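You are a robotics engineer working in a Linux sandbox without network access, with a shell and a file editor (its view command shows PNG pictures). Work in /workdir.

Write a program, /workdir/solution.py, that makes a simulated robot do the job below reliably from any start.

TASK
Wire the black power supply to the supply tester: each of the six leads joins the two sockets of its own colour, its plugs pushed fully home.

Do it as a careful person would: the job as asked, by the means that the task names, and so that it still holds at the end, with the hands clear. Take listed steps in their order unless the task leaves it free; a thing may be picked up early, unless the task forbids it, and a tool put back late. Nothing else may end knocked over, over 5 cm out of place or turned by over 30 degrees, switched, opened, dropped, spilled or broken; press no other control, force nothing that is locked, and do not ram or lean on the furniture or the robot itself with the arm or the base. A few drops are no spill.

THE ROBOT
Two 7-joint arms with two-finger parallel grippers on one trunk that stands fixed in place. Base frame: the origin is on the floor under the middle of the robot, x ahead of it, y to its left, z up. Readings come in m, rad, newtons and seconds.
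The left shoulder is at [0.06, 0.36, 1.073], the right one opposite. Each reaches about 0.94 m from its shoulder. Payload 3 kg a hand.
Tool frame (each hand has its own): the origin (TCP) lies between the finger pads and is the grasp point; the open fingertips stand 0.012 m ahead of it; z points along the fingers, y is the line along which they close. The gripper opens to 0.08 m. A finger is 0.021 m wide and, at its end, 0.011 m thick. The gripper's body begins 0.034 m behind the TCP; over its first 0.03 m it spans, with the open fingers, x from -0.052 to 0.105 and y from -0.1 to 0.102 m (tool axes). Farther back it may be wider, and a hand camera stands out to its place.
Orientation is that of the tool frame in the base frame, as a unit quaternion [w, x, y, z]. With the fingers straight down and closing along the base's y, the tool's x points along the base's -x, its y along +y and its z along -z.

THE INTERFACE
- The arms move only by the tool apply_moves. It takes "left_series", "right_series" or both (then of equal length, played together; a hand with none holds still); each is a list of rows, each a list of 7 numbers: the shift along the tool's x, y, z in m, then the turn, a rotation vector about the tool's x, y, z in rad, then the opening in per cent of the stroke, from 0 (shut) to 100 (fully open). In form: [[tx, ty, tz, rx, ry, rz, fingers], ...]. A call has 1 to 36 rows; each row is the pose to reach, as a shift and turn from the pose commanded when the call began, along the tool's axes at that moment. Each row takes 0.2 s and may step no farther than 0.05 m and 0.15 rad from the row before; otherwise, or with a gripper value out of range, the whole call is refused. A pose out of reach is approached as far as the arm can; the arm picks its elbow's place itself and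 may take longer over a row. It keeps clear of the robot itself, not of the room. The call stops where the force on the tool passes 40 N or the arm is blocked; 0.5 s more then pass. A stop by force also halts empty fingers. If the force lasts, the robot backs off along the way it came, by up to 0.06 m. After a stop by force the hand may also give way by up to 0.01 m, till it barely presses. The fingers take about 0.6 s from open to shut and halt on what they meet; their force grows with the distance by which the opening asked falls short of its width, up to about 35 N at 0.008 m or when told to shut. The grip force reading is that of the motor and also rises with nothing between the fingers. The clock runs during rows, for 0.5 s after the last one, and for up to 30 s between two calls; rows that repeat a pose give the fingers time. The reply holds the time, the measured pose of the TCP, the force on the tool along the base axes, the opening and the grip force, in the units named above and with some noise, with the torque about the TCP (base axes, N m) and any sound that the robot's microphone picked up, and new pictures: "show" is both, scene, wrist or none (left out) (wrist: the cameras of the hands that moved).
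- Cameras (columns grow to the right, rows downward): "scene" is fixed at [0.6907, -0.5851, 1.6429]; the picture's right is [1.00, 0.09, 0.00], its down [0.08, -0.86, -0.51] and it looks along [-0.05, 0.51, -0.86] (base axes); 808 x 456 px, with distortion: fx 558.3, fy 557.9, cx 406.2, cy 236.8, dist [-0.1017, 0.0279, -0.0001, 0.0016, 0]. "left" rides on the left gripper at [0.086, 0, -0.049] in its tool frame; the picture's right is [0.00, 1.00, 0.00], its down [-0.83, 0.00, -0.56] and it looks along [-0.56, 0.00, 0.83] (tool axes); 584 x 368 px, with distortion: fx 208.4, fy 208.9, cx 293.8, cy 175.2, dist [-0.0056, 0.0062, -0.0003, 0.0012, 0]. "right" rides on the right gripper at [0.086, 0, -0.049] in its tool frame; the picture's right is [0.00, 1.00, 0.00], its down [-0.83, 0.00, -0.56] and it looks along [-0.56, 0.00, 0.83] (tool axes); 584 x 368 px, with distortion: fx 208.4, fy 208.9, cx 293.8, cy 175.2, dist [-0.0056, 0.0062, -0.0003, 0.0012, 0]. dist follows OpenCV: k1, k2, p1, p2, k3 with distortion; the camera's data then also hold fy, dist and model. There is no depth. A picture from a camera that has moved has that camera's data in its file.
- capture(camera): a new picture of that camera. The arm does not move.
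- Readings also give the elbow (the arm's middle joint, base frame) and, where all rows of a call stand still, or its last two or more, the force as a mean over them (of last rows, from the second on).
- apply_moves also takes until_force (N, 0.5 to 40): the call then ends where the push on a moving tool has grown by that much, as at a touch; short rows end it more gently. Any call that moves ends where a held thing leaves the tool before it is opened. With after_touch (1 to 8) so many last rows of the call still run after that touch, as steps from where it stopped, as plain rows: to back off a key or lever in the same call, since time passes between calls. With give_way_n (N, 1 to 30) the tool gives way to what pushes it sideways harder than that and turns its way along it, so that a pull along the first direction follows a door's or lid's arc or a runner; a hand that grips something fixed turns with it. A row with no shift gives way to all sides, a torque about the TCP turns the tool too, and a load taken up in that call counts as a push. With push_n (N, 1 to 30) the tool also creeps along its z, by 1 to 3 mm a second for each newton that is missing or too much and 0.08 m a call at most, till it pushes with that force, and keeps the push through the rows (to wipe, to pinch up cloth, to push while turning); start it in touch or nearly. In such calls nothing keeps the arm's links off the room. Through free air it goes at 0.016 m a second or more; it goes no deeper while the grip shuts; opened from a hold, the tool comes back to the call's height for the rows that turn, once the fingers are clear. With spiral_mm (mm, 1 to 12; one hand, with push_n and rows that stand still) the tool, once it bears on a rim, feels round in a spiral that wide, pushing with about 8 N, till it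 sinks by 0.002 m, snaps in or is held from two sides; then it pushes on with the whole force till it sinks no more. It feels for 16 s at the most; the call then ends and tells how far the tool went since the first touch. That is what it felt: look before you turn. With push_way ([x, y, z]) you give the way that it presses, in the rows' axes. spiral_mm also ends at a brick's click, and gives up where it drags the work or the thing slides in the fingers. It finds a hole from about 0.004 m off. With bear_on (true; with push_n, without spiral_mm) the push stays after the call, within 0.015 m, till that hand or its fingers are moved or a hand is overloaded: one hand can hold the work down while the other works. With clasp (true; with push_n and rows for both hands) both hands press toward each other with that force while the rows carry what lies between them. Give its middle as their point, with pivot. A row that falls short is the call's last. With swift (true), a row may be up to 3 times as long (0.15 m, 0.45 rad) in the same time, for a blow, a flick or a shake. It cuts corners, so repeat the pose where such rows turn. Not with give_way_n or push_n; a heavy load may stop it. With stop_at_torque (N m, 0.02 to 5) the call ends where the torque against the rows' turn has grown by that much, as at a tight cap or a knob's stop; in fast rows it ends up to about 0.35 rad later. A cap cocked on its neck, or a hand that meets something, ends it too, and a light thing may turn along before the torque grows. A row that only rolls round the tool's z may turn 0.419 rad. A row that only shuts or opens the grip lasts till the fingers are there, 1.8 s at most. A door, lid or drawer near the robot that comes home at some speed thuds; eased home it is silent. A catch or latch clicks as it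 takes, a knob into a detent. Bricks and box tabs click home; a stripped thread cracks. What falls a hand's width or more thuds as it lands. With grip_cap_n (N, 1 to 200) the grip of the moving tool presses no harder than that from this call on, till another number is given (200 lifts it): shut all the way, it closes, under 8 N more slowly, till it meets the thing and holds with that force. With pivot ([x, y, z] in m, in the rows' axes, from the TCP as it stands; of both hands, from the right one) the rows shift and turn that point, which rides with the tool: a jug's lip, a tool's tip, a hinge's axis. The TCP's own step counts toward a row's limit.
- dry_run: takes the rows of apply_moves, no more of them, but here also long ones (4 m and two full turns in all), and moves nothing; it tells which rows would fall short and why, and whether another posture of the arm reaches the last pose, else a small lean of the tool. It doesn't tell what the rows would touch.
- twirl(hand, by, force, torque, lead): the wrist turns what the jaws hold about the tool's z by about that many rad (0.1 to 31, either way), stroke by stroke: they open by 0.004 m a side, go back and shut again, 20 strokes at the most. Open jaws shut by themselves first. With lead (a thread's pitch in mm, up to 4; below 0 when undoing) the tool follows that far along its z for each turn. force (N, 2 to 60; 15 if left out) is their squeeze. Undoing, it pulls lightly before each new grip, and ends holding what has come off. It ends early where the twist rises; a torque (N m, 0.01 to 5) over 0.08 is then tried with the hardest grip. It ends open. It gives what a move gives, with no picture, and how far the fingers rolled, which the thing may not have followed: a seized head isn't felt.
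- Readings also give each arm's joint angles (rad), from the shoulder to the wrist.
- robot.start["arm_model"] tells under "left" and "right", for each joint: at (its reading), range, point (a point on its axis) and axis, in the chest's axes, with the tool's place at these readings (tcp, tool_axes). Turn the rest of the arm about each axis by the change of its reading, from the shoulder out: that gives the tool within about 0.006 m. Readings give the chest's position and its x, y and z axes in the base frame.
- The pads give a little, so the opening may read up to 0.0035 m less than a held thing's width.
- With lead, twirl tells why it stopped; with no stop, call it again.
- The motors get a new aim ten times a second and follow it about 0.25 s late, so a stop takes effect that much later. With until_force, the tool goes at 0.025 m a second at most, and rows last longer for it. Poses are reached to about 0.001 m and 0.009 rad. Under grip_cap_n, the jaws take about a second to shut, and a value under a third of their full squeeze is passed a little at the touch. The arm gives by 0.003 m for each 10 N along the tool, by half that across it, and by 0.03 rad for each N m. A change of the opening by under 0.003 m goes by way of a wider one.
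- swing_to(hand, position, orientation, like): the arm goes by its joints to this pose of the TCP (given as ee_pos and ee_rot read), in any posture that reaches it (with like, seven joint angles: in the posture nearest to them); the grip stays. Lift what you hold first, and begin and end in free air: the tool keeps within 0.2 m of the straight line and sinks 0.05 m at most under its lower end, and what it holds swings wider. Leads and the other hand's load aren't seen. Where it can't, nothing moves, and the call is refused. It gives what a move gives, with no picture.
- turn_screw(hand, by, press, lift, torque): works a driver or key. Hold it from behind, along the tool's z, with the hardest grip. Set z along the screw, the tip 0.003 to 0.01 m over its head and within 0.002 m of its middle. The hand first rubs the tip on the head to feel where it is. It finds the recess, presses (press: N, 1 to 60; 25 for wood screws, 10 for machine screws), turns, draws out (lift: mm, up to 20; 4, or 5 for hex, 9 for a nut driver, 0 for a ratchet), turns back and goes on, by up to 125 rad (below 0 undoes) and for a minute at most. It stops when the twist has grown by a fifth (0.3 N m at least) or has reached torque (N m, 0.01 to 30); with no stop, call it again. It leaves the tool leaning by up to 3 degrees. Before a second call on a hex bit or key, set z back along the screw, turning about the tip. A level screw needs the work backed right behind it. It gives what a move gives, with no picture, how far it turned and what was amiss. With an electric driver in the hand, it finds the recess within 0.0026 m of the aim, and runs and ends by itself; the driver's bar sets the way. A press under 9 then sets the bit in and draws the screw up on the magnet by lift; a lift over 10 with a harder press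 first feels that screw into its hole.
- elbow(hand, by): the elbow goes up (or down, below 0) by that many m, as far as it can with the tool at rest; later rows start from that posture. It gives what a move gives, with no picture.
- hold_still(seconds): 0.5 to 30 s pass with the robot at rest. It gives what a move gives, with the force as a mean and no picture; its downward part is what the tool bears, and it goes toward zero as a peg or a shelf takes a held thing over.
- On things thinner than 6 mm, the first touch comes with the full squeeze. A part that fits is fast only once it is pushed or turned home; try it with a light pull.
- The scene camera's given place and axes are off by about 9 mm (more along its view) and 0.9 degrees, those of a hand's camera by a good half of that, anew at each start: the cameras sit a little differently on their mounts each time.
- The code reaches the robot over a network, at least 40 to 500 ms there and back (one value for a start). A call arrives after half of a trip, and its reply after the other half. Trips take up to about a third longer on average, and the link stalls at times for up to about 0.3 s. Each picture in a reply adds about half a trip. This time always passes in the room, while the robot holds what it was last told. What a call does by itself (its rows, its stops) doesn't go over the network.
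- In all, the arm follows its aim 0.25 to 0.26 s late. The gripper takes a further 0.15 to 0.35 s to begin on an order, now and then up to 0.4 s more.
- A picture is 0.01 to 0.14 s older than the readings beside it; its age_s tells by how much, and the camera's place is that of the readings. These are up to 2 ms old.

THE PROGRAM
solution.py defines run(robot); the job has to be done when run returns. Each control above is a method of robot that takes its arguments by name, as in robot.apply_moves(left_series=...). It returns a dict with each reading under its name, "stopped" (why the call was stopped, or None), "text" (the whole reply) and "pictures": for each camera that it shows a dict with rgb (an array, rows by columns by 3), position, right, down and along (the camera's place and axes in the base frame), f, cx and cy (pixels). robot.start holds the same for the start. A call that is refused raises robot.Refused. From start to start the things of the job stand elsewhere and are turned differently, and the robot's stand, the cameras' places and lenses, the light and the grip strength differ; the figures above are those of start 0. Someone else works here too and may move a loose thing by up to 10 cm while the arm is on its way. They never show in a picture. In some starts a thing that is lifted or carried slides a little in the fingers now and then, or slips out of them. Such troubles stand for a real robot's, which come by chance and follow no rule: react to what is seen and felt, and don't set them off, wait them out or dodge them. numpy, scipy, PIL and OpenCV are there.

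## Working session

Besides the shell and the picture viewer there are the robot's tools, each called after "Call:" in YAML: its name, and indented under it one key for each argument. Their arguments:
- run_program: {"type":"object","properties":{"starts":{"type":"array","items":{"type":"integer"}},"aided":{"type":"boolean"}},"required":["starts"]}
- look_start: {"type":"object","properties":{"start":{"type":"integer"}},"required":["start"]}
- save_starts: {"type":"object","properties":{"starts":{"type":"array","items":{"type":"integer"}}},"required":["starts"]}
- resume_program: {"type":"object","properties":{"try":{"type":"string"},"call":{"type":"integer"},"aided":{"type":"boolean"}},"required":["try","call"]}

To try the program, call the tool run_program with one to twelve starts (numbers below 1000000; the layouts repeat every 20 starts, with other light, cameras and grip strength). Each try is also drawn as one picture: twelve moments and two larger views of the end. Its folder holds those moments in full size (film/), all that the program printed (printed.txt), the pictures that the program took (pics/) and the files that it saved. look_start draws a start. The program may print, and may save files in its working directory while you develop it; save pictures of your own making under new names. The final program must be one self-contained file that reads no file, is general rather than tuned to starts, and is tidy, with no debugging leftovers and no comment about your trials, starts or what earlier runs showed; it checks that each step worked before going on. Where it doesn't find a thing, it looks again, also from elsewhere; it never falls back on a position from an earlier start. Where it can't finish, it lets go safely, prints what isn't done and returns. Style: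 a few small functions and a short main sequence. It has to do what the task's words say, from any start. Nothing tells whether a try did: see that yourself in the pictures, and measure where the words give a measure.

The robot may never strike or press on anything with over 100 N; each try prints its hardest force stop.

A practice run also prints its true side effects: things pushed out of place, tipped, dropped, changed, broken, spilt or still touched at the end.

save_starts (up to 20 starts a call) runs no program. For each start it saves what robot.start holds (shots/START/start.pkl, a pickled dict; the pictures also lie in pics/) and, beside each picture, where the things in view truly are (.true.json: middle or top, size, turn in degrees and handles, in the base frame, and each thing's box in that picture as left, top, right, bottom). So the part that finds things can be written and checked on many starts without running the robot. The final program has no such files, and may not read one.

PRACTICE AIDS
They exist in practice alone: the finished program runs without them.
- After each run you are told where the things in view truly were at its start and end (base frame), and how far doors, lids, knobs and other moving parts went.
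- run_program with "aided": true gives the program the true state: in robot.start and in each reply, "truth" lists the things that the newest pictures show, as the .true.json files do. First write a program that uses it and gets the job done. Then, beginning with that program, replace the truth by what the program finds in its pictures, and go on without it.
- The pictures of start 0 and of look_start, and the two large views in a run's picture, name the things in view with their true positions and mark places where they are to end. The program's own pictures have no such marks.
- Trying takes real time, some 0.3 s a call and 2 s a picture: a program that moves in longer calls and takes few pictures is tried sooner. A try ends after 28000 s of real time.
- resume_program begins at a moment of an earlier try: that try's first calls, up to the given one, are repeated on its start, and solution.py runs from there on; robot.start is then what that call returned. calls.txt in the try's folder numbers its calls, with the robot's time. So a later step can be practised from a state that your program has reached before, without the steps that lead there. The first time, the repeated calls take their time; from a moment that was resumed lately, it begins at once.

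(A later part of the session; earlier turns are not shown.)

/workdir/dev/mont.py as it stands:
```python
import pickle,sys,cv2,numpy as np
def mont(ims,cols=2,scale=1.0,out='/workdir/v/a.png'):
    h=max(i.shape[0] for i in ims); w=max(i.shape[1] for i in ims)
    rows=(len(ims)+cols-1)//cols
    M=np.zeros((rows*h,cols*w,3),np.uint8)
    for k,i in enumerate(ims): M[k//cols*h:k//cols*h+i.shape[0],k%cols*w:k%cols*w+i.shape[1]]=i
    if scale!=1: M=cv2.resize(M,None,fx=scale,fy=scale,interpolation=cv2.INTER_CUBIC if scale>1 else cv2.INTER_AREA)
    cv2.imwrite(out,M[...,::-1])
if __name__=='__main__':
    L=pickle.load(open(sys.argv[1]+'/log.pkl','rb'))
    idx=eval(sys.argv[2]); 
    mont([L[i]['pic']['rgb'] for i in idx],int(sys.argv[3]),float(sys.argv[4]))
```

```bash
cd /workdir; cat src/g_crew.py src/b_arm.py; cat dev/hook.py; cat dev/mk
```

```text
# ---------------------------------------------------------------- two arms at one bench

class Reach:
    """The different postures in which the arms reach each of some poses with room to spare."""

    def __init__(self, arms, poses):
        self.ways = []
        for arm in arms:
            joints, room = arm.chain.postures(poses)
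            repeated = np.triu(np.abs(joints[:, :, None] - joints[:, None]).max(3) < 0.4, 1).any(1)
            self.ways += [(arm.chain, *way) for way in zip(joints.swapaxes(0, 1), ((room > 0.08) & ~repeated).T)]
        self.found = np.any([usable for _, _, usable in self.ways], 0)

    def onward(self, starts, goals):
        """Whether an arm can go on from the poses with these numbers to the goals."""
        fine = np.zeros(len(goals), bool)
        for chain, joints, usable in self.ways:
            rows = np.flatnonzero(usable[starts] & ~fine)
            if len(rows):
                fine[rows] = chain.solve(goals[rows], joints[starts[rows]], 16)[1] > 0.06
        return fine


class Crew:
    """Both arms; one works over the bench while the other waits by its shoulder."""

    LOOKOUTS = ((0.45, 0.0, 0.0), (0.45, -0.3, 1.2), (0.45, -0.3, -1.2), (0.35, -0.1, 2.4))
    SIGHTS = ((-0.16, 0.05, 0.13, -22, 45), (-0.16, -0.05, 0.13, 22, 45), (-0.15, 0.0, 0.10, 0, 55),
              (-0.21, 0.05, 0.16, 0, 40), (-0.17, 0.0, 0.22, 0, 25))

    def __init__(self, robot):
        self.arms = [Arm(robot, side) for side in ("left", "right")]
        self.active, self.scene, self.whereabouts, self.hoisted = None, None, {}, collections.Counter()
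        pictures = robot.start["pictures"]
        views = [View(pictures[arm.side], arm.mount, arm.pose) for arm in self.arms[::-1]]
        self.bench = Bench(self.find_tester(views + [View(pictures["scene"])]))

    @property
    def patient(self):
        return max(arm.reply["time"] for arm in self.arms) < PATIENCE

    def find_tester(self, views):
        """A first idea of where the tester stands, from the given pictures or else from further ones."""
        arm = self.arms[1]
        more = (arm.look(level((x, y, 1.2), turn) @ pose(turn=(0, np.pi, 0))) for x, y, turn in self.LOOKOUTS)
        for view in itertools.chain(views, more):
            panel, score = search_panel(view, "tester", BENCH_HEIGHT)
            if score > 0.7:
                return panel
        raise Setback("the tester is nowhere to be seen")

    def aloft(self, tool):
        """The tool drawn up and away from the wall, where the arm can swing."""
        back = min(0.0, -0.12 - self.bench.local(tool)[0, 3])
        return pose(back * self.bench.frame[:3, 0]) @ raised(tool, self.bench.height + 0.22)

    def route(self, start, goal):
        if distance(start, goal) < 0.001:
            return [goal]
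        return [raised(tool, self.bench.height + SAFE) for tool in (start, goal)] + [goal]

    def plan(self, poses, arms=None):
        """The arm that best follows a chain of poses, and the posture it must swing to first, if any."""
        options = []
        for arm in sorted(arms or self.arms, key=lambda arm: arm is not self.active):
            entry = self.aloft(poses[0])
            starts, room = (part[0] for part in arm.chain.postures(entry[None]))
            joints, least = arm.chain.follow(starts, [entry, poses[0]])
            ways = list(zip(starts, joints, np.minimum(room, least), [0.1 * (arm is self.active)] * len(starts)))
            if arm is self.active:
                joints, least = arm.chain.follow(arm.reading("joint angles")[None], [arm.aim] + self.route(arm.aim, poses[0]))
                ways.append((None, joints[0], least[0], 0.2))
            ways = [way for way in ways if way[2] > 0.02]
            ahead = arm.chain.follow(np.array([way[1] for way in ways]), poses)[1] if ways else []
            options += [(min(room, least, 0.3) + bonus, arm, start)
                        for (start, _, room, bonus), least in zip(ways, ahead) if least > 0.02]
            if options and max(option[0] for option in options) > 0.3:
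                break
        return max(options, key=lambda option: option[0])[1:] if options else None

    def withdraw(self):
        """Lift the working hand clear of the leads."""
        if self.active:
            self.active.move(raised(self.active.aim, self.bench.height + SAFE))
            self.active.opening = 0.08

    def park(self, arm):
        postures = np.array([[turn, -0.8, 0, 2.35, 0, 1.55, -0.8] for turn in np.arange(-0.6, 1.3, 0.1)])
        tips, tools = arm.chain.forward(postures)[:2]
        k = np.argmax(carry(np.linalg.inv(self.bench.frame), tips)[:, 0] < -0.04)
        arm.move(raised(arm.aim, self.bench.height + SAFE), self.aloft(arm.aim))
        arm.swing(pose(tips[k], Rotation.from_matrix(tools[k]).as_rotvec()), postures[k])

    def travel(self, arm, start, goal):
        """Take an arm to a goal, by way of a swing to the start posture if there is one."""
        if arm is not self.active:
            self.park(self.arms[arm is self.arms[0]])
            self.active = arm
        if start is not None:
            arm.move(raised(arm.aim, self.bench.height + SAFE), self.aloft(arm.aim))
            arm.swing(self.aloft(goal), start)
        arm.go(*self.route(arm.aim, goal))
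        note("travel", arm.side, start is not None, distance(arm.pose, goal), arm.reading("joint angles").round(1))
        if distance(arm.pose, goal) > 0.01:
            raise Setback(f"the {arm.side} arm fell short of its goal")
        if self.bench.flat(arm.reading("elbow")).real > WALL - 0.12:
            note("ELBOW", self.bench.flat(arm.reading("elbow")).real)
            arm.order("elbow", hand=arm.side, by=0.1)
            note("ELBOW then", self.bench.flat(arm.reading("elbow")).real, distance(arm.pose, goal), arm.reading("joint angles").round(1))

    def approach(self, poses):
        """Bring a suitable arm, its camera measured, to the first pose of a chain; None if none can follow it."""
        plan = self.plan(poses)
        if plan and not plan[0].calibrated:
            self.calibrate(plan[0])
            plan = self.plan(poses)
        if plan:
            self.travel(*plan, poses[0])
            return plan[0]

    def calibrate(self, arm):
        """Look at the panels from several sides to learn how the hand's camera sits."""
        bench, views = self.bench, []
        middle = np.clip(bench.local(pose(arm.chain.points[0]))[1, 3] - 0.45, 0.07, 0.17)
        for x, y, z, turn, tilt in self.SIGHTS:
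            goal = bench.frame @ level((x, middle + y, z), np.radians(turn)) @ lean(tilt)
            plan = self.plan([goal], [arm])
            if plan:
                self.travel(*plan, goal)
                views.append(arm.look())
        if len(views) < 2:
            raise Setback(f"the {arm.side} arm cannot get a look at the panels")
        for device in DEVICES:
            panel, score = max((search_panel(view, device, bench.height) for view in views), key=lambda match: match[1])
            if score > 0.7 or device not in bench.panels and score > 0.4:
                bench.panels[device] = panel
        if len(bench.panels) < len(DEVICES):
            raise Setback("the supply is nowhere to be seen")
        panels, error = fit_mount(views, bench.panels, bench.filled, not any(a.calibrated for a in self.arms))
        note("mount", arm.side, len(views), arm.mount, error, [vector_of(p)[[0, 1, 2, 5]].round(4) for p in panels.values()])
        if error > 0.34:
            arm.mount[:] = 0
            raise Setback(f"the {arm.side} camera's pictures of the panels do not agree")
        bench.panels, arm.calibrated = panels, True


# ---------------------------------------------------------------- arms

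class Chain:
    """Kinematics of one arm, solved for many poses at once."""

    def __init__(self, start, side):
        model, chest = start["arm_model"][side], np.array(start["chest position"])
        self.zero, self.limits = np.array(model["at"]), np.array(model["range"])
        self.points, self.axes = np.array(model["point"]) + chest, np.array(model["axis"])
        self.tip, self.tool = np.array(model["tcp"]) + chest, np.array(model["tool_axes"]).T

    def forward(self, joints):
        """Tool position and axes, and the points and axes of the joints, for rows of angles."""
        turn, offset = np.tile(np.eye(3), (len(joints), 1, 1)), np.zeros((len(joints), 3))
        points, axes = [], []
        for point, axis, angle in zip(self.points, self.axes, (joints - self.zero).T):
            points.append(turn @ point + offset)
            axes.append(turn @ axis)
            turn = turn @ Rotation.from_rotvec(np.outer(angle, axis)).as_matrix()
            offset = points[-1] - turn @ point
        return turn @ self.tip + offset, turn @ self.tool, np.stack(points, 1), np.stack(axes, 1)

    def solve(self, goals, joints, rounds=40):
        """Joint angles for each goal, and the room (rad) they leave; below 0 if out of reach."""
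        low, high = self.limits.T
        for k in range(rounds):
            tip, tool, points, axes = self.forward(joints)
            twist = Rotation.from_matrix(goals[:, :3, :3] @ tool.transpose(0, 2, 1)).as_rotvec()
            error = np.c_[goals[:, :3, 3] - tip, 0.3 * twist]
            columns = np.concatenate([np.cross(axes, tip[:, None] - points), 0.3 * axes], 2)
            jacobian = columns.transpose(0, 2, 1)
            inverse = columns @ np.linalg.inv(jacobian @ columns + 1e-4 * np.eye(6))
            ease = 0.2 * (np.exp((low - joints) / 0.25) - np.exp((joints - high) / 0.25))
            ease[:, 2] -= 0.04 * joints[:, 2]
            ease *= k < rounds - 5
            step = ease + (inverse @ (error[..., None] - jacobian @ ease[..., None]))[..., 0]
            step /= np.maximum(1, np.abs(step).max(1, keepdims=True) / 0.3)
            joints = np.clip(joints + step, low, high)
        room = np.minimum(joints - low, high - joints).min(1)
        room = np.minimum(room, joints[:, 3] - 0.5)
        room = np.minimum(room, 1.4 - np.abs(joints[:, 2]))
        return joints, np.where(np.linalg.norm(error, axis=1) < 0.001, room, -1.0)

    def postures(self, goals):
        """Solutions for each goal from each way of twisting the wrist: (goals, ways, ...)."""
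        seeds = np.array([(0, 0.7, 0, 1.8, *wrist) for wrist in
                          ((-1, 0.7, -1), (1, 0.7, -1), (-1, 0.7, -2.9), (1, 0.7, 1.4), (2.3, -0.3, 0.9), (-2, -0.3, -1.5))])
        joints, room = self.solve(np.repeat(goals, len(seeds), 0), np.tile(seeds, (len(goals), 1)))
        return joints.reshape(len(goals), -1, 7), room.reshape(len(goals), -1)

    def follow(self, joints, poses):
        """Where rows of angles end up along a chain of poses, and the least room on the way."""
        least = np.full(len(joints), np.inf)
        for start, end in zip(poses, poses[1:]):
            for goal in path(start, end, 0.1, 0.3):
                joints, room = self.solve(np.tile(goal, (len(joints), 1, 1)), joints, 12)
                least = np.minimum(least, room)
        return joints, least


class Arm:
    """One arm with its gripper and camera."""

    def __init__(self, robot, side):
        self.robot, self.side, self.reply = robot, side, robot.start
        self.chain = Chain(robot.start, side)
        self.aim, self.opening = self.pose, 0.08
        self.mount = np.zeros(6)
        self.calibrated = False

    def reading(self, name):
        return np.array(self.reply[f"{self.side}_{name}"], float)

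    @property
    def pose(self):
        turn = Rotation.from_quat(np.roll(self.reading("ee_rot"), -1))
        return pose(self.reading("ee_pos"), turn.as_rotvec())

    def heard(self, sound):
        return sound in str(self.reply.get("heard"))

    def order(self, control, **arguments):
        try:
            self.reply = getattr(self.robot, control)(**arguments)
        except self.robot.Refused as refusal:
            raise Setback(f"the {self.side} arm refused a move: {refusal}")

    def rows(self, poses):
        fingers = float(np.clip(self.opening / 0.0008, 0, 100))
        return {f"{self.side}_series": [[*vector_of(between(self.aim, p)).tolist(), fingers] for p in poses]}

    def move(self, *goals, stride=0.045, rest=0, **options):
        """Go through the goals in straight lines; tells whether the last one was commanded."""
        poses = []
        for start, end in zip((self.aim,) + goals, goals):
            poses += path(start, end, stride, min(0.14, 5 * stride + 0.02))
        poses += poses[-1:] * rest
        for first in range(0, len(poses), 36):
            part = poses[first:first + 36]
            self.order("apply_moves", **self.rows(part), **options)
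            if self.reply["stopped"] or "push_n" in options:
                self.aim = self.pose
                return False
            self.aim = part[-1]
        return True

    def go(self, *goals, **options):
        if not self.move(*goals, **options):
            raise Setback(f"the {self.side} arm was stopped: {self.reply['stopped']}")

    def settle(self, goal):
        """Trim away what the joints' friction leaves between the tool and its goal."""
        for _ in range(3):
            if distance(self.pose, goal) > 0.008:
                raise Setback(f"the {self.side} arm fell short of its goal")
            if distance(self.pose, goal) > 0.0004:
                self.go(self.aim @ between(self.pose, goal), rest=1)

    def relax(self):
        """Give way to the force on the tool."""
        self.move(pose(0.0002 * self.reading("ft_force")) @ self.aim)
        self.aim = self.pose

    def grip(self, opening):
        self.opening = opening
        if not self.move(self.aim, rest=2):
            self.move(shift(z=0.001) @ self.aim, rest=2)
        return float(self.reading("width"))

    def swing(self, goal, joints):
        turn = np.roll(Rotation.from_matrix(goal[:3, :3]).as_quat(), 1)
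        self.order("swing_to", hand=self.side, position=goal[:3, 3].tolist(), orientation=turn.tolist(), like=joints.tolist())
        self.aim = self.pose if self.reply["stopped"] else goal

    def look(self, *goals, **options):
        """Go through the goals, come to rest and take a picture."""
        if goals:
            self.go(*goals, **options)
        self.go(self.aim, show="wrist")
        return View(self.reply["pictures"][self.side], self.mount, self.pose, self.reading("width"))



# ================================================================ DEV HOOKS
import pickle as _pickle, time as _time, traceback as _tb
LOG = []
LIMIT_T, LIMIT_S = 3500, 25
NOW = {}
_View_init = View.__init__
def _init(self, picture, mount=np.zeros(6), tool=None, width=0.08):
    _View_init(self, picture, mount, tool, width)
    self.index = len(LOG)
    LOG.append(dict(pic=picture, mount=mount, tool=tool, width=width, truth=NOW.get('truth'), tag='>'.join(f.name for f in _tb.extract_stack()[-5:-1]), time=NOW.get('time'), call=NOW.get('n')))
View.__init__ = _init
np.set_printoptions(suppress=True, linewidth=200)
NOTES = []
print = lambda *a: None
def note(*a):
    NOTES.append(' '.join(map(str, ['[%s %.0f v%d]' % (NOW.get('n'), NOW.get('time', 0), len(LOG) - 1), *[np.round(x, 4) if isinstance(x, (np.ndarray, float, np.floating)) else x for x in a]])))
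def truth_error(colour, plug):
    T = [t for t in NOW.get('truth') or [] if t['name'] == colour + ' plug']
    if not T: return ''
    t = min(T, key=lambda t: np.linalg.norm(t['centre'] - plug[:3, 3]))
    e = vector_of(between(level(t['centre'], np.radians(t['yaw'] + 90)) @ shift(0.0125), plug))
    return 'err %s %.0f tilt %s' % ((e[:3] * 1000).round(1), np.degrees(e[5]), t['tilt'])
class Spy:
    def __init__(self, robot):
        self.r, self.start, self.Refused = robot, robot.start, robot.Refused
        NOW.update(n=0, time=robot.start['time'], truth=robot.start.get('truth'))
    def __getattr__(self, name):
        def call(**kw):
            r = getattr(self.r, name)(**kw)
            NOW['n'] += 1
            if NOW['time'] > LIMIT_T or sum('SETBACK' in l for l in NOTES) > LIMIT_S: raise RuntimeError('dev limit')
            NOW['time'] = r.get('time', NOW['time'])
            if r.get('truth'): NOW['truth'] = r['truth']
            if name != 'dry_run' and (r.get('stopped') or r.get('heard')):
                note('  ', name, r.get('heard'), str(r.get('stopped'))[:110], [l[:80] for l in r['text'].split('\n') if 'first touch' in l])
            return r
        return call
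SCENES = []
_Scene_init = Scene.__init__
def _sinit(self, bench, views):
    _Scene_init(self, bench, views)
    SCENES.append(dict(views=[v.index for v in views], panels=dict(bench.panels), filled=set(bench.filled), tray=list(bench.tray), mat=np.packbits(bench.mat)))
    note('SCENE', len(SCENES) - 1, len(self.points))
Scene.__init__ = _sinit
_run = run
def run(robot):
    t = _time.process_time()
    try:
        _run(Spy(robot))
    except Exception:
        note('CRASH', _tb.format_exc()[-600:] if 'dev limit' not in _tb.format_exc() else 'limit')
    finally:
        note('cpu', _time.process_time() - t)
        open('notes.txt', 'w').write('\n'.join(NOTES) + '\n')
        for e in LOG:
            e['pic'] = dict(e['pic'], rgb=cv2.imencode('.png', e['pic']['rgb'])[1])
        for k in range(0, len(LOG), 60):
            _pickle.dump(LOG[k:k + 60], open('log%02d.pkl' % (k // 60), 'wb'))
        _pickle.dump(SCENES, open('scenes.pkl', 'wb'))
def plan_note(move):
    SCENES[-1]['move'] = dict({k: tuple(v) if isinstance(v, tuple) else v for k, v in move._asdict().items()}, kind=type(move).__name__)
#!/bin/bash
cd /workdir; cat src/[a-z]_*.py "$@" dev/hook.py > solution.py
```

```bash
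cd /workdir/dev; cat st.py; ls ../tries 2>/dev/null | tail -15; ls ..; cat lib.py | head -60
```

```text
# compact story from notes
import sys,re
for run in sys.argv[1:]:
    out=[]
    for l in open(f'/workdir/runs/{run}/notes.txt'):
        w=l.split()
        if len(w)<4: continue
        if w[3]=='SCENE': out.append('.')
        elif w[3]=='HAUL': out.append('H%s%s(%.1f) '%(w[4][0],w[5],float(w[6])))
        elif w[3]=='HOIST': out.append('^%s%s(%.1f) '%(w[4][0],w[5],float(w[6])))
        elif w[3]=='PICK': out.append('P%s%s%s '%(w[4][0],w[5][0],'(%.1f)'%float(w[6]) if float(w[6])>.25 else ''))
        elif w[3]=='SETBACK': out.append('<%s> '%('nogood' if 'no good' in l else ' '.join(w[5:11])[:28]))
        elif w[3]=='pushed' and w[4]=='False': out.append('x ')
        elif w[3]=='rocked': out.append('rock%s '%w[4][0])
        elif w[3]=='hauled' and w[4]=='False': out.append('! ')
        elif w[3]=='RESEAT' and w[4] in('supply','tester'): out.append('R%s%s%s '%(w[5][0],w[4][0],'' if w[-1]=='True' else '-'))
        elif w[3] in('GONE','CRASH','TOPPLE'): out.append(w[3]+' ')
        elif w[3]=='DONE': out.append('DONE%s %ss'%(w[4],w[1]))
        elif 'thud' in l or ' pop ' in l: out.append('*%s* '%w[4])
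    print(run[9:],''.join(out))
cache
dev
pics
runs
shots
solution.py
src
src_010
src_011
src_017
src_019
src_020
src_021
src_023
src_027
start0
v
import os,glob,sys,pickle,json,time
sys.path.insert(0,'/workdir/dev')
from mont import mont
exec(compile(''.join(open(f).read() for f in sorted(glob.glob('/workdir/src/[a-z]_*.py'))),'sol','exec'))
PAL=np.array([dict(white=[255,255,255],blue=[40,90,255],green=[0,200,0],red=[255,0,0],yellow=[255,220,0],purple=[170,50,220])[c] for c in COLOURS]+[[90,40,40],[30,30,30]],np.uint8)
def note(*a): print(*a)
def truth_error(*a): return ''
def labimg(v): return PAL[v.labels]
def start(i): return pickle.load(open(f'/workdir/shots/{i}/start.pkl','rb'))
def rpose(r,h):
    return pose(r[h+'_ee_pos'],Rotation.from_quat(np.roll(r[h+'_ee_rot'],-1)).as_rotvec())
def loadlog(run):
    L=[e for f in sorted(glob.glob(f'/workdir/runs/{run}/log*.pkl')) for e in pickle.load(open(f,'rb'))]
    for e in L: e['pic']=dict(e['pic'],rgb=cv2.imdecode(e['pic']['rgb'],1))
    return L
def view_of(e,mount=None): return View(e['pic'],e['mount'] if mount is None else mount,e['tool'],e['width'])
def truth_plugs(truth,colour):
    return [level(t['centre'],np.radians(t['yaw']+90))@shift(0.0125) for t in truth if t['name']==colour+' plug']
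def draw_plug(img,v,colour,plug,k=1,col=(0,255,255)):
    for part in plug_parts(colour):
        h=cv2.convexHull(np.round((v.project(carry(plug,part))*k+(k-1)/2)*16).astype(np.int32))
        cv2.polylines(img,[h],True,col,1,cv2.LINE_AA,4)
class FakeRobot:
    def __init__(s,i): s.start=start(i%20)
def fake_crew(i,tester,supply,filled=()):
    c=Crew(FakeRobot(i)); c.bench.panels=dict(tester=level(tester[:3],tester[3]),supply=level(supply[:3],supply[3])); c.bench.filled=set(filled); return c
np.set_printoptions(suppress=True,linewidth=200,precision=3)
def draw_scene(scene,trails=(),plugs=(),tools=(),k=1000):
    F=scene.bench.frame; pts=seen_from(F,scene.points); col=scene.colours.astype(int)
    im=np.zeros((int(.48*k)+int(.13*k),int(.82*k),3),np.uint8)+40
    px=lambda p:(int((0.41-p[1])*k),int((0.13-p[0])*k))
    o=np.argsort(pts[:,2])
    for p,c in zip(pts[o],col[o]):
        s=0.45+0.55*min(1,p[2]/0.05)
        cv2.circle(im,px(p),1,(PAL[c]*s).tolist(),-1)
        cv2.circle(im,(px(p)[0],int((.6-p[2])*k)),1,PAL[c].tolist(),-1)
    for foot,size in scene.bench.cases():
        c=seen_from(F,carry(foot,np.array([(-.5,-.5,0),(.5,-.5,0),(.5,.5,0),(-.5,.5,0)])*size))
        cv2.polylines(im,[np.array([px(p) for p in c])],True,(150,150,150),1)
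    for t in trails:
        for p in seen_from(F,t): cv2.circle(im,px(p),1,(0,255,255),-1)
        cv2.circle(im,px(seen_from(F,t)[0]),4,(0,255,255),1)
    for colour,plug in plugs:
        for part in plug_parts(colour)[:3]:
            cv2.polylines(im,[cv2.convexHull(np.array([px(p) for p in seen_from(F,carry(plug,part))],np.int32))],True,(255,128,0),1)
    for tool,op in tools:
        for part in finger_parts(op)[::2]:
            cv2.polylines(im,[cv2.convexHull(np.array([px(p) for p in seen_from(F,carry(tool,part))],np.int32))],True,(255,0,255),1)
    return im
def load_scene(run,k,L=None):
    L=L or loadlog(run); S=pickle.load(open(f'/workdir/runs/{run}/scenes.pkl','rb'))[k]
    P=S['panels']; crew=fake_crew(int(run.split('start')[1]),vector_of(P['tester'])[[0,1,2,5]],vector_of(P['supply'])[[0,1,2,5]],S['filled'])
    crew.bench.tray=S['tray']
    return crew,Scene(crew.bench,[view_of(L[i]) for i in S['views']])
def plan_note(*a): pass
def draw_rod(im,z,col,k=1000,th=1):
    cv2.polylines(im,[np.c_[(0.41-z.imag)*k,(0.13-z.real)*k].astype(np.int32)],False,col,th,cv2.LINE_AA)
def draw_plan(crew,lead,move):
    b=crew.bench; rod=lead.rod
    tools=[(move.route[0],move.opening),(move.route[-1],.004)] if isinstance(move,Haul) else []
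```

```bash
cd /workdir/dev; ls ../runs | grep -E '^02[3-7]' | tr '\n' ' '; echo; python st.py $(ls ../runs | grep -E '^027'); echo; python st.py $(ls ../runs | grep -E '^023')
```

```text
023_start60 023_start64 023_start65 023_start66 023_start70 023_start72 023_start73 023_start74 023_start75 023_start76 023_start77 023_start79 024_start0 024_start10 024_start11 024_start14 024_start15 024_start16 024_start17 024_start19 024_start4 024_start5 024_start6 024_start7 025_start0 026_start1 027_start80 027_start84 027_start85 027_start86 027_start87 027_start90 027_start91 027_start93 027_start94 027_start95 027_start96 027_start97 
80 .Pwt(0.3) .Pws .Pbt(0.6) .^r31(0.6) .Hb12(0.5) <fingers missed the blue cabl> .Hb10(0.5) <blue cable is no longer wher> .Hb17(0.6) .Pbs .Hg10(0.8) .Pgs(0.3) .Pgt ...Hy23(0.3) .Pyt .Pys .Hp25(0.3) .Pps .Ppt .Prs .Prt ..DONE12 1565s
84 .Pwt .Pws .Hb10(0.4) <left arm was stopped: stoppe> .Hb19(0.4) .Pbs .Pbt .Hg23(0.4) <fingers missed the green cab> .Hg19(0.5) .Hg19(0.8) .^y29(0.7) .^y31(0.6) .Pgs .Pgt ...Hy10(0.8) .Pyt(0.5) .^r29(0.1) .Hy19(0.4) .^r29(0.2) .Pys .<nogood> .Hp23(0.9) .Ppt(0.5) .Hp9(0.2) .Pps .Prt .Prs ..DONE12 2119s
85 .Pwt .Pws .Hb13(0.4) .^p30(0.7) *thud* .^y31(0.4) .^y31(0.6) ..^y31(0.0) .Pbt(0.3) .Pbs .Hg17(0.2) .Pgt .Pgs(0.3) ...Hy11(0.2) .Pyt .Pys .Hp13(0.5) .Hp23(0.3) .Pps .<nogood> .Hp10(1.1) ! .<nogood> GONE .<nogood> .Hg9(0.2) *pop* GONE ..Hg27(0.4) ! ..Pgs <right arm was stopped: stopp> .Pgt(0.3) x x <green plug does not latch in> .^g31(0.4) ! ..^g31(0.4) ! ..^g31(0.4) ! ..Hg19(0.5) *pop* .Pgs <right arm was stopped: stopp> .Pgs(0.3) <right arm was stopped: stopp> .Rbs- .DONE7 3316s
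86 .Pwt .^r31(0.7) .Pws .Pbt(0.5) .^r31(0.4) .Hb19(0.5) ! .Pbs .Hg13(0.7) .Hg15(0.3) .Hg12(0.3) .Hg17(0.5) .Pgs .Pgt ...Hy21(0.4) .Hy15(0.6) .Pyt(0.3) x rockF rockT .Pys .Hp8(0.4) .Ppt .Hp9(0.2) .Pps .Hr21(0.3) ! ..Hr31(0.3) ! .Hr31(0.3) .Prt .Prs .Rbt- Ryt- .Rbt *pop* .Ryt- DONE12 2268s
87 .Pwt .Pws .Hb8(0.6) .Pbt .Pbs .Hg8(0.4) .Pgs .Pgt ...Hy25(0.3) .Pyt .Pys .Hp23(0.3) .Pps .Ppt .Hr23(0.4) .Hr12(0.3) .Prt .Prs ..DONE12 1425s
90 .Pwt(0.3) .Pws .Pbs(0.3) .Pbt .Hg9(0.3) .Pgt .Pgs ...Hy13(0.6) .Pyt(0.3) .Pys .Ppt .Pps .Hr21(0.4) .Prt .Hr12(0.2) .Prs ..Rbt .DONE12 1371s
91 .Pwt(0.3) .Pws .Hb12(0.5) .Pbs(0.4) .^p29(0.7) .^p29(0.5) <fingers missed the purple ca> .^p30(0.5) .Pbt .Hg9(0.3) .Pgt .Pgs ...Hy9(0.3) .Pyt .Pys .<arm can get at the purple> .<nogood> .<arm can get at the purple> .<arm can get at the purple> .Hp23(2.0) ! ..Hp19(0.4) ! *thud* ..Hp15(0.5) .Pps .Hp13(0.2) .^r31(0.0) .Hp9(0.5) .Ppt .Hr9(0.2) .Prt .Prs .Rys- .Rgs- DONE12 2286s
93 .Pwt(0.4) .Pws .Hb13(0.4) .Pbs .Pbt .Hg23(0.6) .Hg29(0.2) .Pgs .Pgt ...Hy19(0.5) .Hy8(0.3) .Pyt(0.3) .Pys <left arm was stopped: stoppe> .<left arm was stopped: stoppe> .Hy10(0.2) .Pys .Hp19(0.3) .Ppt .Hp10(0.2) .Pps .Hr25(0.4) .Prt .Prs ..Rgt .DONE12 1742s
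94 .Pwt .Pws .<nogood> .Pbt(0.6) .<nogood> .Hb25(1.2) .Hb19(0.7) .Hb15(0.6) .^p30(0.7) .Hb8(0.4) .Pbs .Hg25(0.3) <fingers missed the green cab> .Hg19(0.4) ! .Pgt .^y29(0.5) .Pgs ...Hy23(0.5) .Pyt(0.3) .^p30(0.7) .Pys .Hp15(0.3) .Pps(0.3) .Ppt x rockF rockT .Hr29(0.3) .Prt .Prs .Rgs- .DONE12 2098s
95 .Pwt(0.4) .^r31(0.5) .Hw9(0.4) .^r31(0.7) .Pws .Hb25(0.7) .Pbs(0.4) .^p31(0.7) .^p31(0.7) .^p31(0.6) .Pbt .Hg31(0.5) .Pgt .Pgs ...Hy21(0.3) .Pyt .Pys .Hp7(0.9) .Hp27(0.4) .Pps .Ppt .Hr19(0.5) ! ..Hr21(0.5) ..Hr19(0.4) .<nogood> .<nogood> .Hr12(1.3) .Prt .Hr19(0.7) .Prs TOPPLE <fingers closed to 0.0146 m o> .<right arm refused a move: it> .Prs <red plug is not where it> .Prs(0.4) <red plug is not where it> .Prs(1.6) TOPPLE <fingers closed to 0.0259 m o> .Prs(0.6) TOPPLE <fingers closed to 0.0247 m o> .Prs(2.5) TOPPLE <fingers closed to 0.0245 m o> .Prs(0.3) TOPPLE <fingers closed to 0.0252 m o> .<nogood> .Prs(2.5) TOPPLE <fingers closed to 0.0254 m o> .Prs(0.6) TOPPLE <fingers closed to 0.0143 m o> .Prs(3.6) TOPPLE <fingers closed to 0.0255 m o> .Hr9(0.7) .Prs TOPPLE <fingers closed to 0.0264 m o> ..DONE11 3296s
96 .Pwt(0.3) .Pws .Hb13(0.3) .Pbs(0.3) .Pbt .Hg9(0.6) .Pgs .^y31(0.6) *thud* .^y31(0.6) .^y30(0.7) .Pgt ...Hy21(0.7) .Hy21(0.5) .Pyt(0.7) <left arm was stopped: stoppe> .Pyt(0.8) .^p31(0.2) *thud* .^p30(0.6) .^p31(0.5) .Pys <yellow plug is not where it> .Pys TOPPLE <fingers closed to 0.0141 m o> .Hy7(0.6) .Pys(0.3) TOPPLE <fingers closed to 0.0142 m o> .Pys(0.3) TOPPLE <fingers closed to 0.0140 m o> .^r31(0.6) .Hp31(0.6) .Hp15(0.5) .Pps(0.6) TOPPLE <fingers closed to 0.0255 m o> .Pps(0.6) TOPPLE <fingers closed to 0.0265 m o> .Pps(0.7) TOPPLE <fingers closed to 0.0262 m o> .Pps(0.7) TOPPLE <fingers closed to 0.0262 m o> .Hp12(0.9) .Pps(0.7) TOPPLE <fingers closed to 0.0258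 m o> .Pps(0.8) TOPPLE <fingers closed to 0.0263 m o> .Pps(0.9) TOPPLE <fingers closed to 0.0253 m o> .Hp10(1.0) .Hr17(0.3) .Prt .Prs(0.4) .Pys(0.3) TOPPLE <fingers closed to 0.0142 m o> .Pys(0.4) TOPPLE <fingers closed to 0.0142 m o> .Pys(0.4) TOPPLE <fingers closed to 0.0141 m o> .Pys(0.5) TOPPLE <fingers closed to 0.0141 m o> .Hy8(0.7) .Pys TOPPLE <fingers closed to 0.0144 m o> .Pys(0.3) <yellow plug is not where it> .Pys(0.6) TOPPLE <fingers closed to 0.0140 m o> .Pys(0.6) TOPPLE <fingers closed to 0.0140 m o> .Hy17(1.1) .Pys(0.3) <left arm was stopped: stoppe> .Hy19(0.9) .Pps(0.6) .<nogood> ..DONE10 3238s
97 .Pwt .Pws .^r31(0.7) .Hb23(0.4) .Pbs .Pbt .Hg29(0.6) .Hg25(0.4) .<nogood> .Hg12(1.2) .^y29(0.3) .Pgs .Pgt .Rgs ...Hy19(0.3) .Pyt .Pys .Hp21(0.4) .Pps .Ppt .<arm can get at the red> .Prs(0.3) .Hr10(0.5) <fingers missed the red cable> .Prt <red plug is not where it> .Prt <red plug is not where it> .Prt(0.4) <red plug is not where it> .Hr7(0.5) .Prt <red plug is not where it> .Prt(0.3) <red plug is not where it> .Prt(0.4) <red plug is not where it> .Hr10(0.6) .Prt(0.3) <red plug is not where it> .Hr7(0.8) <fingers missed the red cable> .Hr19(0.9) ! .Prt <red plug is not where it> .Prt(0.3) <red plug is not where it> .Prt(0.8) <red plug is not where it> .Hr7(0.9) .<nogood> .Hr7(0.9) .<nogood> .Hr15(0.9) ! .<nogood> .Hr35(1.0) .<nogood> .Hr11(1.1) .<nogood> .Hr13(1.0) .<nogood> .Hr7(1.2) .<nogood> .<nogood> .Hr35(1.4) .<nogood> .Hr11(1.2) <fingers came down on somethi> .Hr7(1.2) ..Rwt- DONE11 3244s

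60 .Pwt(0.3) .Pws .Pbt(0.6) .Hb21(0.6) ! .<nogood> .Hb19(0.9) .Hb21(0.8) .<nogood> .Hb15(0.9) .Hb15(0.8) .Hb15(0.8) .<nogood> .Hb21(1.0) .<nogood> .Hg10(0.8) .Pgs(0.4) .Hg13(0.8) .Pgt .Hb7(0.6) .Pbs ...Hy12(0.3) .Pyt .Pys .Hp21(0.5) .Hp7(0.4) .Pps .Ppt .Hr29(0.2) .Prt .Prs ..DONE12 2160s
64 .Pwt .Pws .Hb9(0.4) .Pbs .Pbt .Hg21(0.4) .<nogood> .Hg12(1.0) .Hg7(0.9) .Pgs .Hg10(0.7) .Hg12(0.4) <fingers missed the green cab> .Hg21(1.0) ! .Hg21(0.8) .Pgt <right arm fell short of its> .Hg15(1.0) <fingers came down on somethi> .Hg19(1.1) .<nogood> .Hg15(1.0) .<nogood> .<nogood> .Hg13(1.5) .<nogood> .Hg33(1.0) .<nogood> .Hg9(0.9) .<nogood> .Hg13(1.1) ! .<nogood> .Hg17(1.1) .<nogood> .<nogood> .Hg19(1.4) .Pgt ...Hy17(0.2) .Hy17(0.3) .Hy7(0.3) .Pyt .Pys x rockF rockF rockF rockF rockF rockF rockF rockF rockF rockF <right arm was stopped: stopp> .Pys TOPPLE <fingers closed to 0.0216 m o> .Hy12(0.8) ! .Pys x rockT .Hp25(0.4) .Hp11(0.2) .Ppt .Pps CRASH 
65 .Pwt(0.3) .Pws .Hb8(0.3) .Pbs .Pbt .Hg19(0.4) .Pgt(0.3) .Pgs ...Hy19(0.4) .Hy21(0.3) .Pyt(0.3) .Hy7(0.2) .Pys(0.3) ..Hp25(0.3) .Pps(0.3) .Hp7(0.7) .Ppt x rockF rockF rockT .Hr19(0.6) .Hr17(0.3) .Prt .Prs .Rgs- .Rgt .Rpt <right arm was stopped: stopp> .Rpt *pop* .DONE12 2103s
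66 .Pwt .Pws .Hb11(0.6) .Pbs(0.6) .<nogood> .Hb13(1.1) <fingers missed the blue cabl> .Hb13(1.3) <fingers missed the blue cabl> .Hb13(1.4) .Hb9(0.4) .Hb7(0.8) *pop* GONE .<blue lead is nowhere to be> .<blue lead is nowhere to be> .<blue lead is nowhere to be> .Hb21(1.8) <blue cable is no longer wher> .Hg13(0.6) .Pgt(0.3) .Pgs x rockF rockT .<blue lead is nowhere to be> ..<blue lead is nowhere to be> .<arm can get at the blue> .Hb31(1.5) <blue cable is no longer wher> .<blue lead is nowhere to be> .<blue lead is nowhere to be> .<blue lead is nowhere to be> .<blue lead is nowhere to be> .<arm can get at the blue> .Hb25(2.9) <blue cable is no longer wher> .<blue lead is nowhere to be> .Hb23(1.8) <blue cable is no longer wher> .<blue lead is nowhere to be> .<blue lead is nowhere to be> CRASH 
70 .Pwt .Pws .Pbs(0.4) .Pbt .Hg9(0.3) .Pgt .Pgs ...Hy12(0.6) .Pys(0.3) .Pyt .Hp12(0.2) .Ppt .Pps .Hr21(0.4) .Hr12(0.3) .Prt .Prs x rockF rockT .Rrt- Ryt- .Rrt- Ryt *pop* .Rrt- DONE12 1545s
72 .Pwt .Pws .Hb13(0.5) .Pbs .Pbt .Hg27(0.5) .Hg23(0.3) .Pgs .Pgt ..Rgt ..Hy21(0.4) .Pyt .Pys .Hp23(0.3) .Hp13(0.2) .Pps .Ppt .Hr27(0.5) .Prt .Prs ..DONE12 2101s
73 .Pwt(0.4) .Pws .Hb25(0.4) .Pbs .Pbt .<nogood> .Hg21(1.1) <fingers missed the green cab> .Hg17(0.8) .Pgt(0.4) .Pgs ..Rgt .<left arm fell short of its> .Pyt <left arm fell short of its> .<left arm fell short of its> <left arm fell short of its> <left arm fell short of its> .Hy12(0.2) <left arm fell short of its> .<left arm fell short of its> .Pyt(0.3) .Pys x rockF rockT .Hp17(0.2) .Ppt .Pps .Hr25(0.5) .Hr13(0.2) .Prt .Prs ..DONE12 1576s
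74 .Pwt .Pws .<nogood> .Pbt(0.6) .Hb25(0.8) .Pbs .<nogood> .Hg19(0.8) .Pgt(0.3) .Pgs ...Hy9(0.2) .Pyt .Pys .Hp11(0.2) .Ppt .Pps .Hr21(0.3) .Prs .Prt ..DONE12 1471s
75 .Pwt(0.4) .Pws .Hb23(0.8) .Pbt .Pbs .Hg23(0.5) <fingers missed the green cab> .Hg19(0.6) .Hg19(0.3) .Hg11(0.6) .Pgt .Pgs ...Hy23(0.4) .Pyt .Pys .Ppt(0.3) .Pps .Hr19(0.5) ! ..Hr23(0.4) ! ..Hr19(0.3) ! ..Hr23(0.5) ! .Hr21(0.4) ! ..<nogood> .Prt(1.1) .<nogood> .Hr19(1.1) ! .<nogood> .Hr13(0.6) ! .<nogood> .<nogood> .Hr15(1.7) ! *pop* .<nogood> .<nogood> .Hr15(1.2) ! .<nogood> GONE .Hr19(1.2) ! .Hp13(0.6) .Hp10(0.3) .Pps .Prs .Rrt- .Rrt- DONE12 2839s
76 .Pwt(0.3) .Pws .Hb8(0.4) .Pbs .Pbt .Hg7(0.6) .Pgs(0.3) .Pgt ...Hy17(0.5) .Pyt(0.3) .Pys(0.4) <left arm was stopped: stoppe> .Hy8(0.4) .Hy12(0.5) .Hy13(0.5) .Pys(0.4) x .<nogood> .<nogood> .<nogood> .Hp21(1.6) ! ..Ppt(0.4) ..<nogood> .Hp25(1.0) ! .Hp11(0.3) ! .Hp21(0.3) ! .Hp15(0.3) ! .Hp9(0.4) ! .Hp23(0.5) ! .<nogood> .<nogood> .Hr25(1.4) .Hr13(0.7) .Prt(0.5) .<nogood> .<nogood> .Hr37(1.5) .<nogood> .Hr21(1.0) ! .<nogood> .<nogood> .<left arm was stopped: stoppe> .<left arm was stopped: stoppe> .Hp10(0.7) ! .Hp13(0.8) ! .Hp8(0.8) ! .<nogood> .Hp7(0.9) ! .<nogood> .Hp13(0.9) ! .<nogood> .Hp25(1.0) <fingers missed the purple ca> .Hp27(1.0) ! .<nogood> .<nogood> .Hr33(1.7) .<nogood> CRASH 
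77 .Pwt .Pws .Hb17(0.6) .Pbs(0.5) .Hb7(0.4) .Pbt .Hg31(0.5) .Hg7(0.3) ! ..Hg7(0.4) .Hg29(0.4) .Hg10(0.8) .Pgt(0.3) .Hg27(0.8) .Hg17(0.7) .Hg33(0.8) <fingers missed the green cab> .Hg39(1.1) .<nogood> .Hg23(1.0) .Pgs ..Rgt ..Hy19(0.6) .Hy10(0.4) .Hy11(0.3) .Hy10(0.6) .Hy10(0.4) .Hy10(0.5) .Hy9(0.6) .Hy17(0.6) .Hy19(0.6) .Hy12(0.4) .Pyt(0.6) .Pys TOPPLE <fingers closed to 0.0142 m o> .<nogood> .Hp25(1.3) .Ppt(0.4) .Hp13(0.4) .Pps .Hr25(0.6) ! .Hr27(0.6) ! ..Prs(0.5) .Hr9(0.3) .Prt CRASH 
79 .Pwt(0.3) .Pws .Hb10(0.6) .Pbt .Pbs .Hg27(0.6) .Pgt(0.3) .Pgs ...Hy13(0.5) .Pyt(0.3) .Pys .Hp21(0.4) .Pps .Ppt .Hr21(0.5) .Hr21(0.4) .Hr13(0.3) .Prs .Prt <fingers came down on somethi> .Prt ..DONE12 1648s
```

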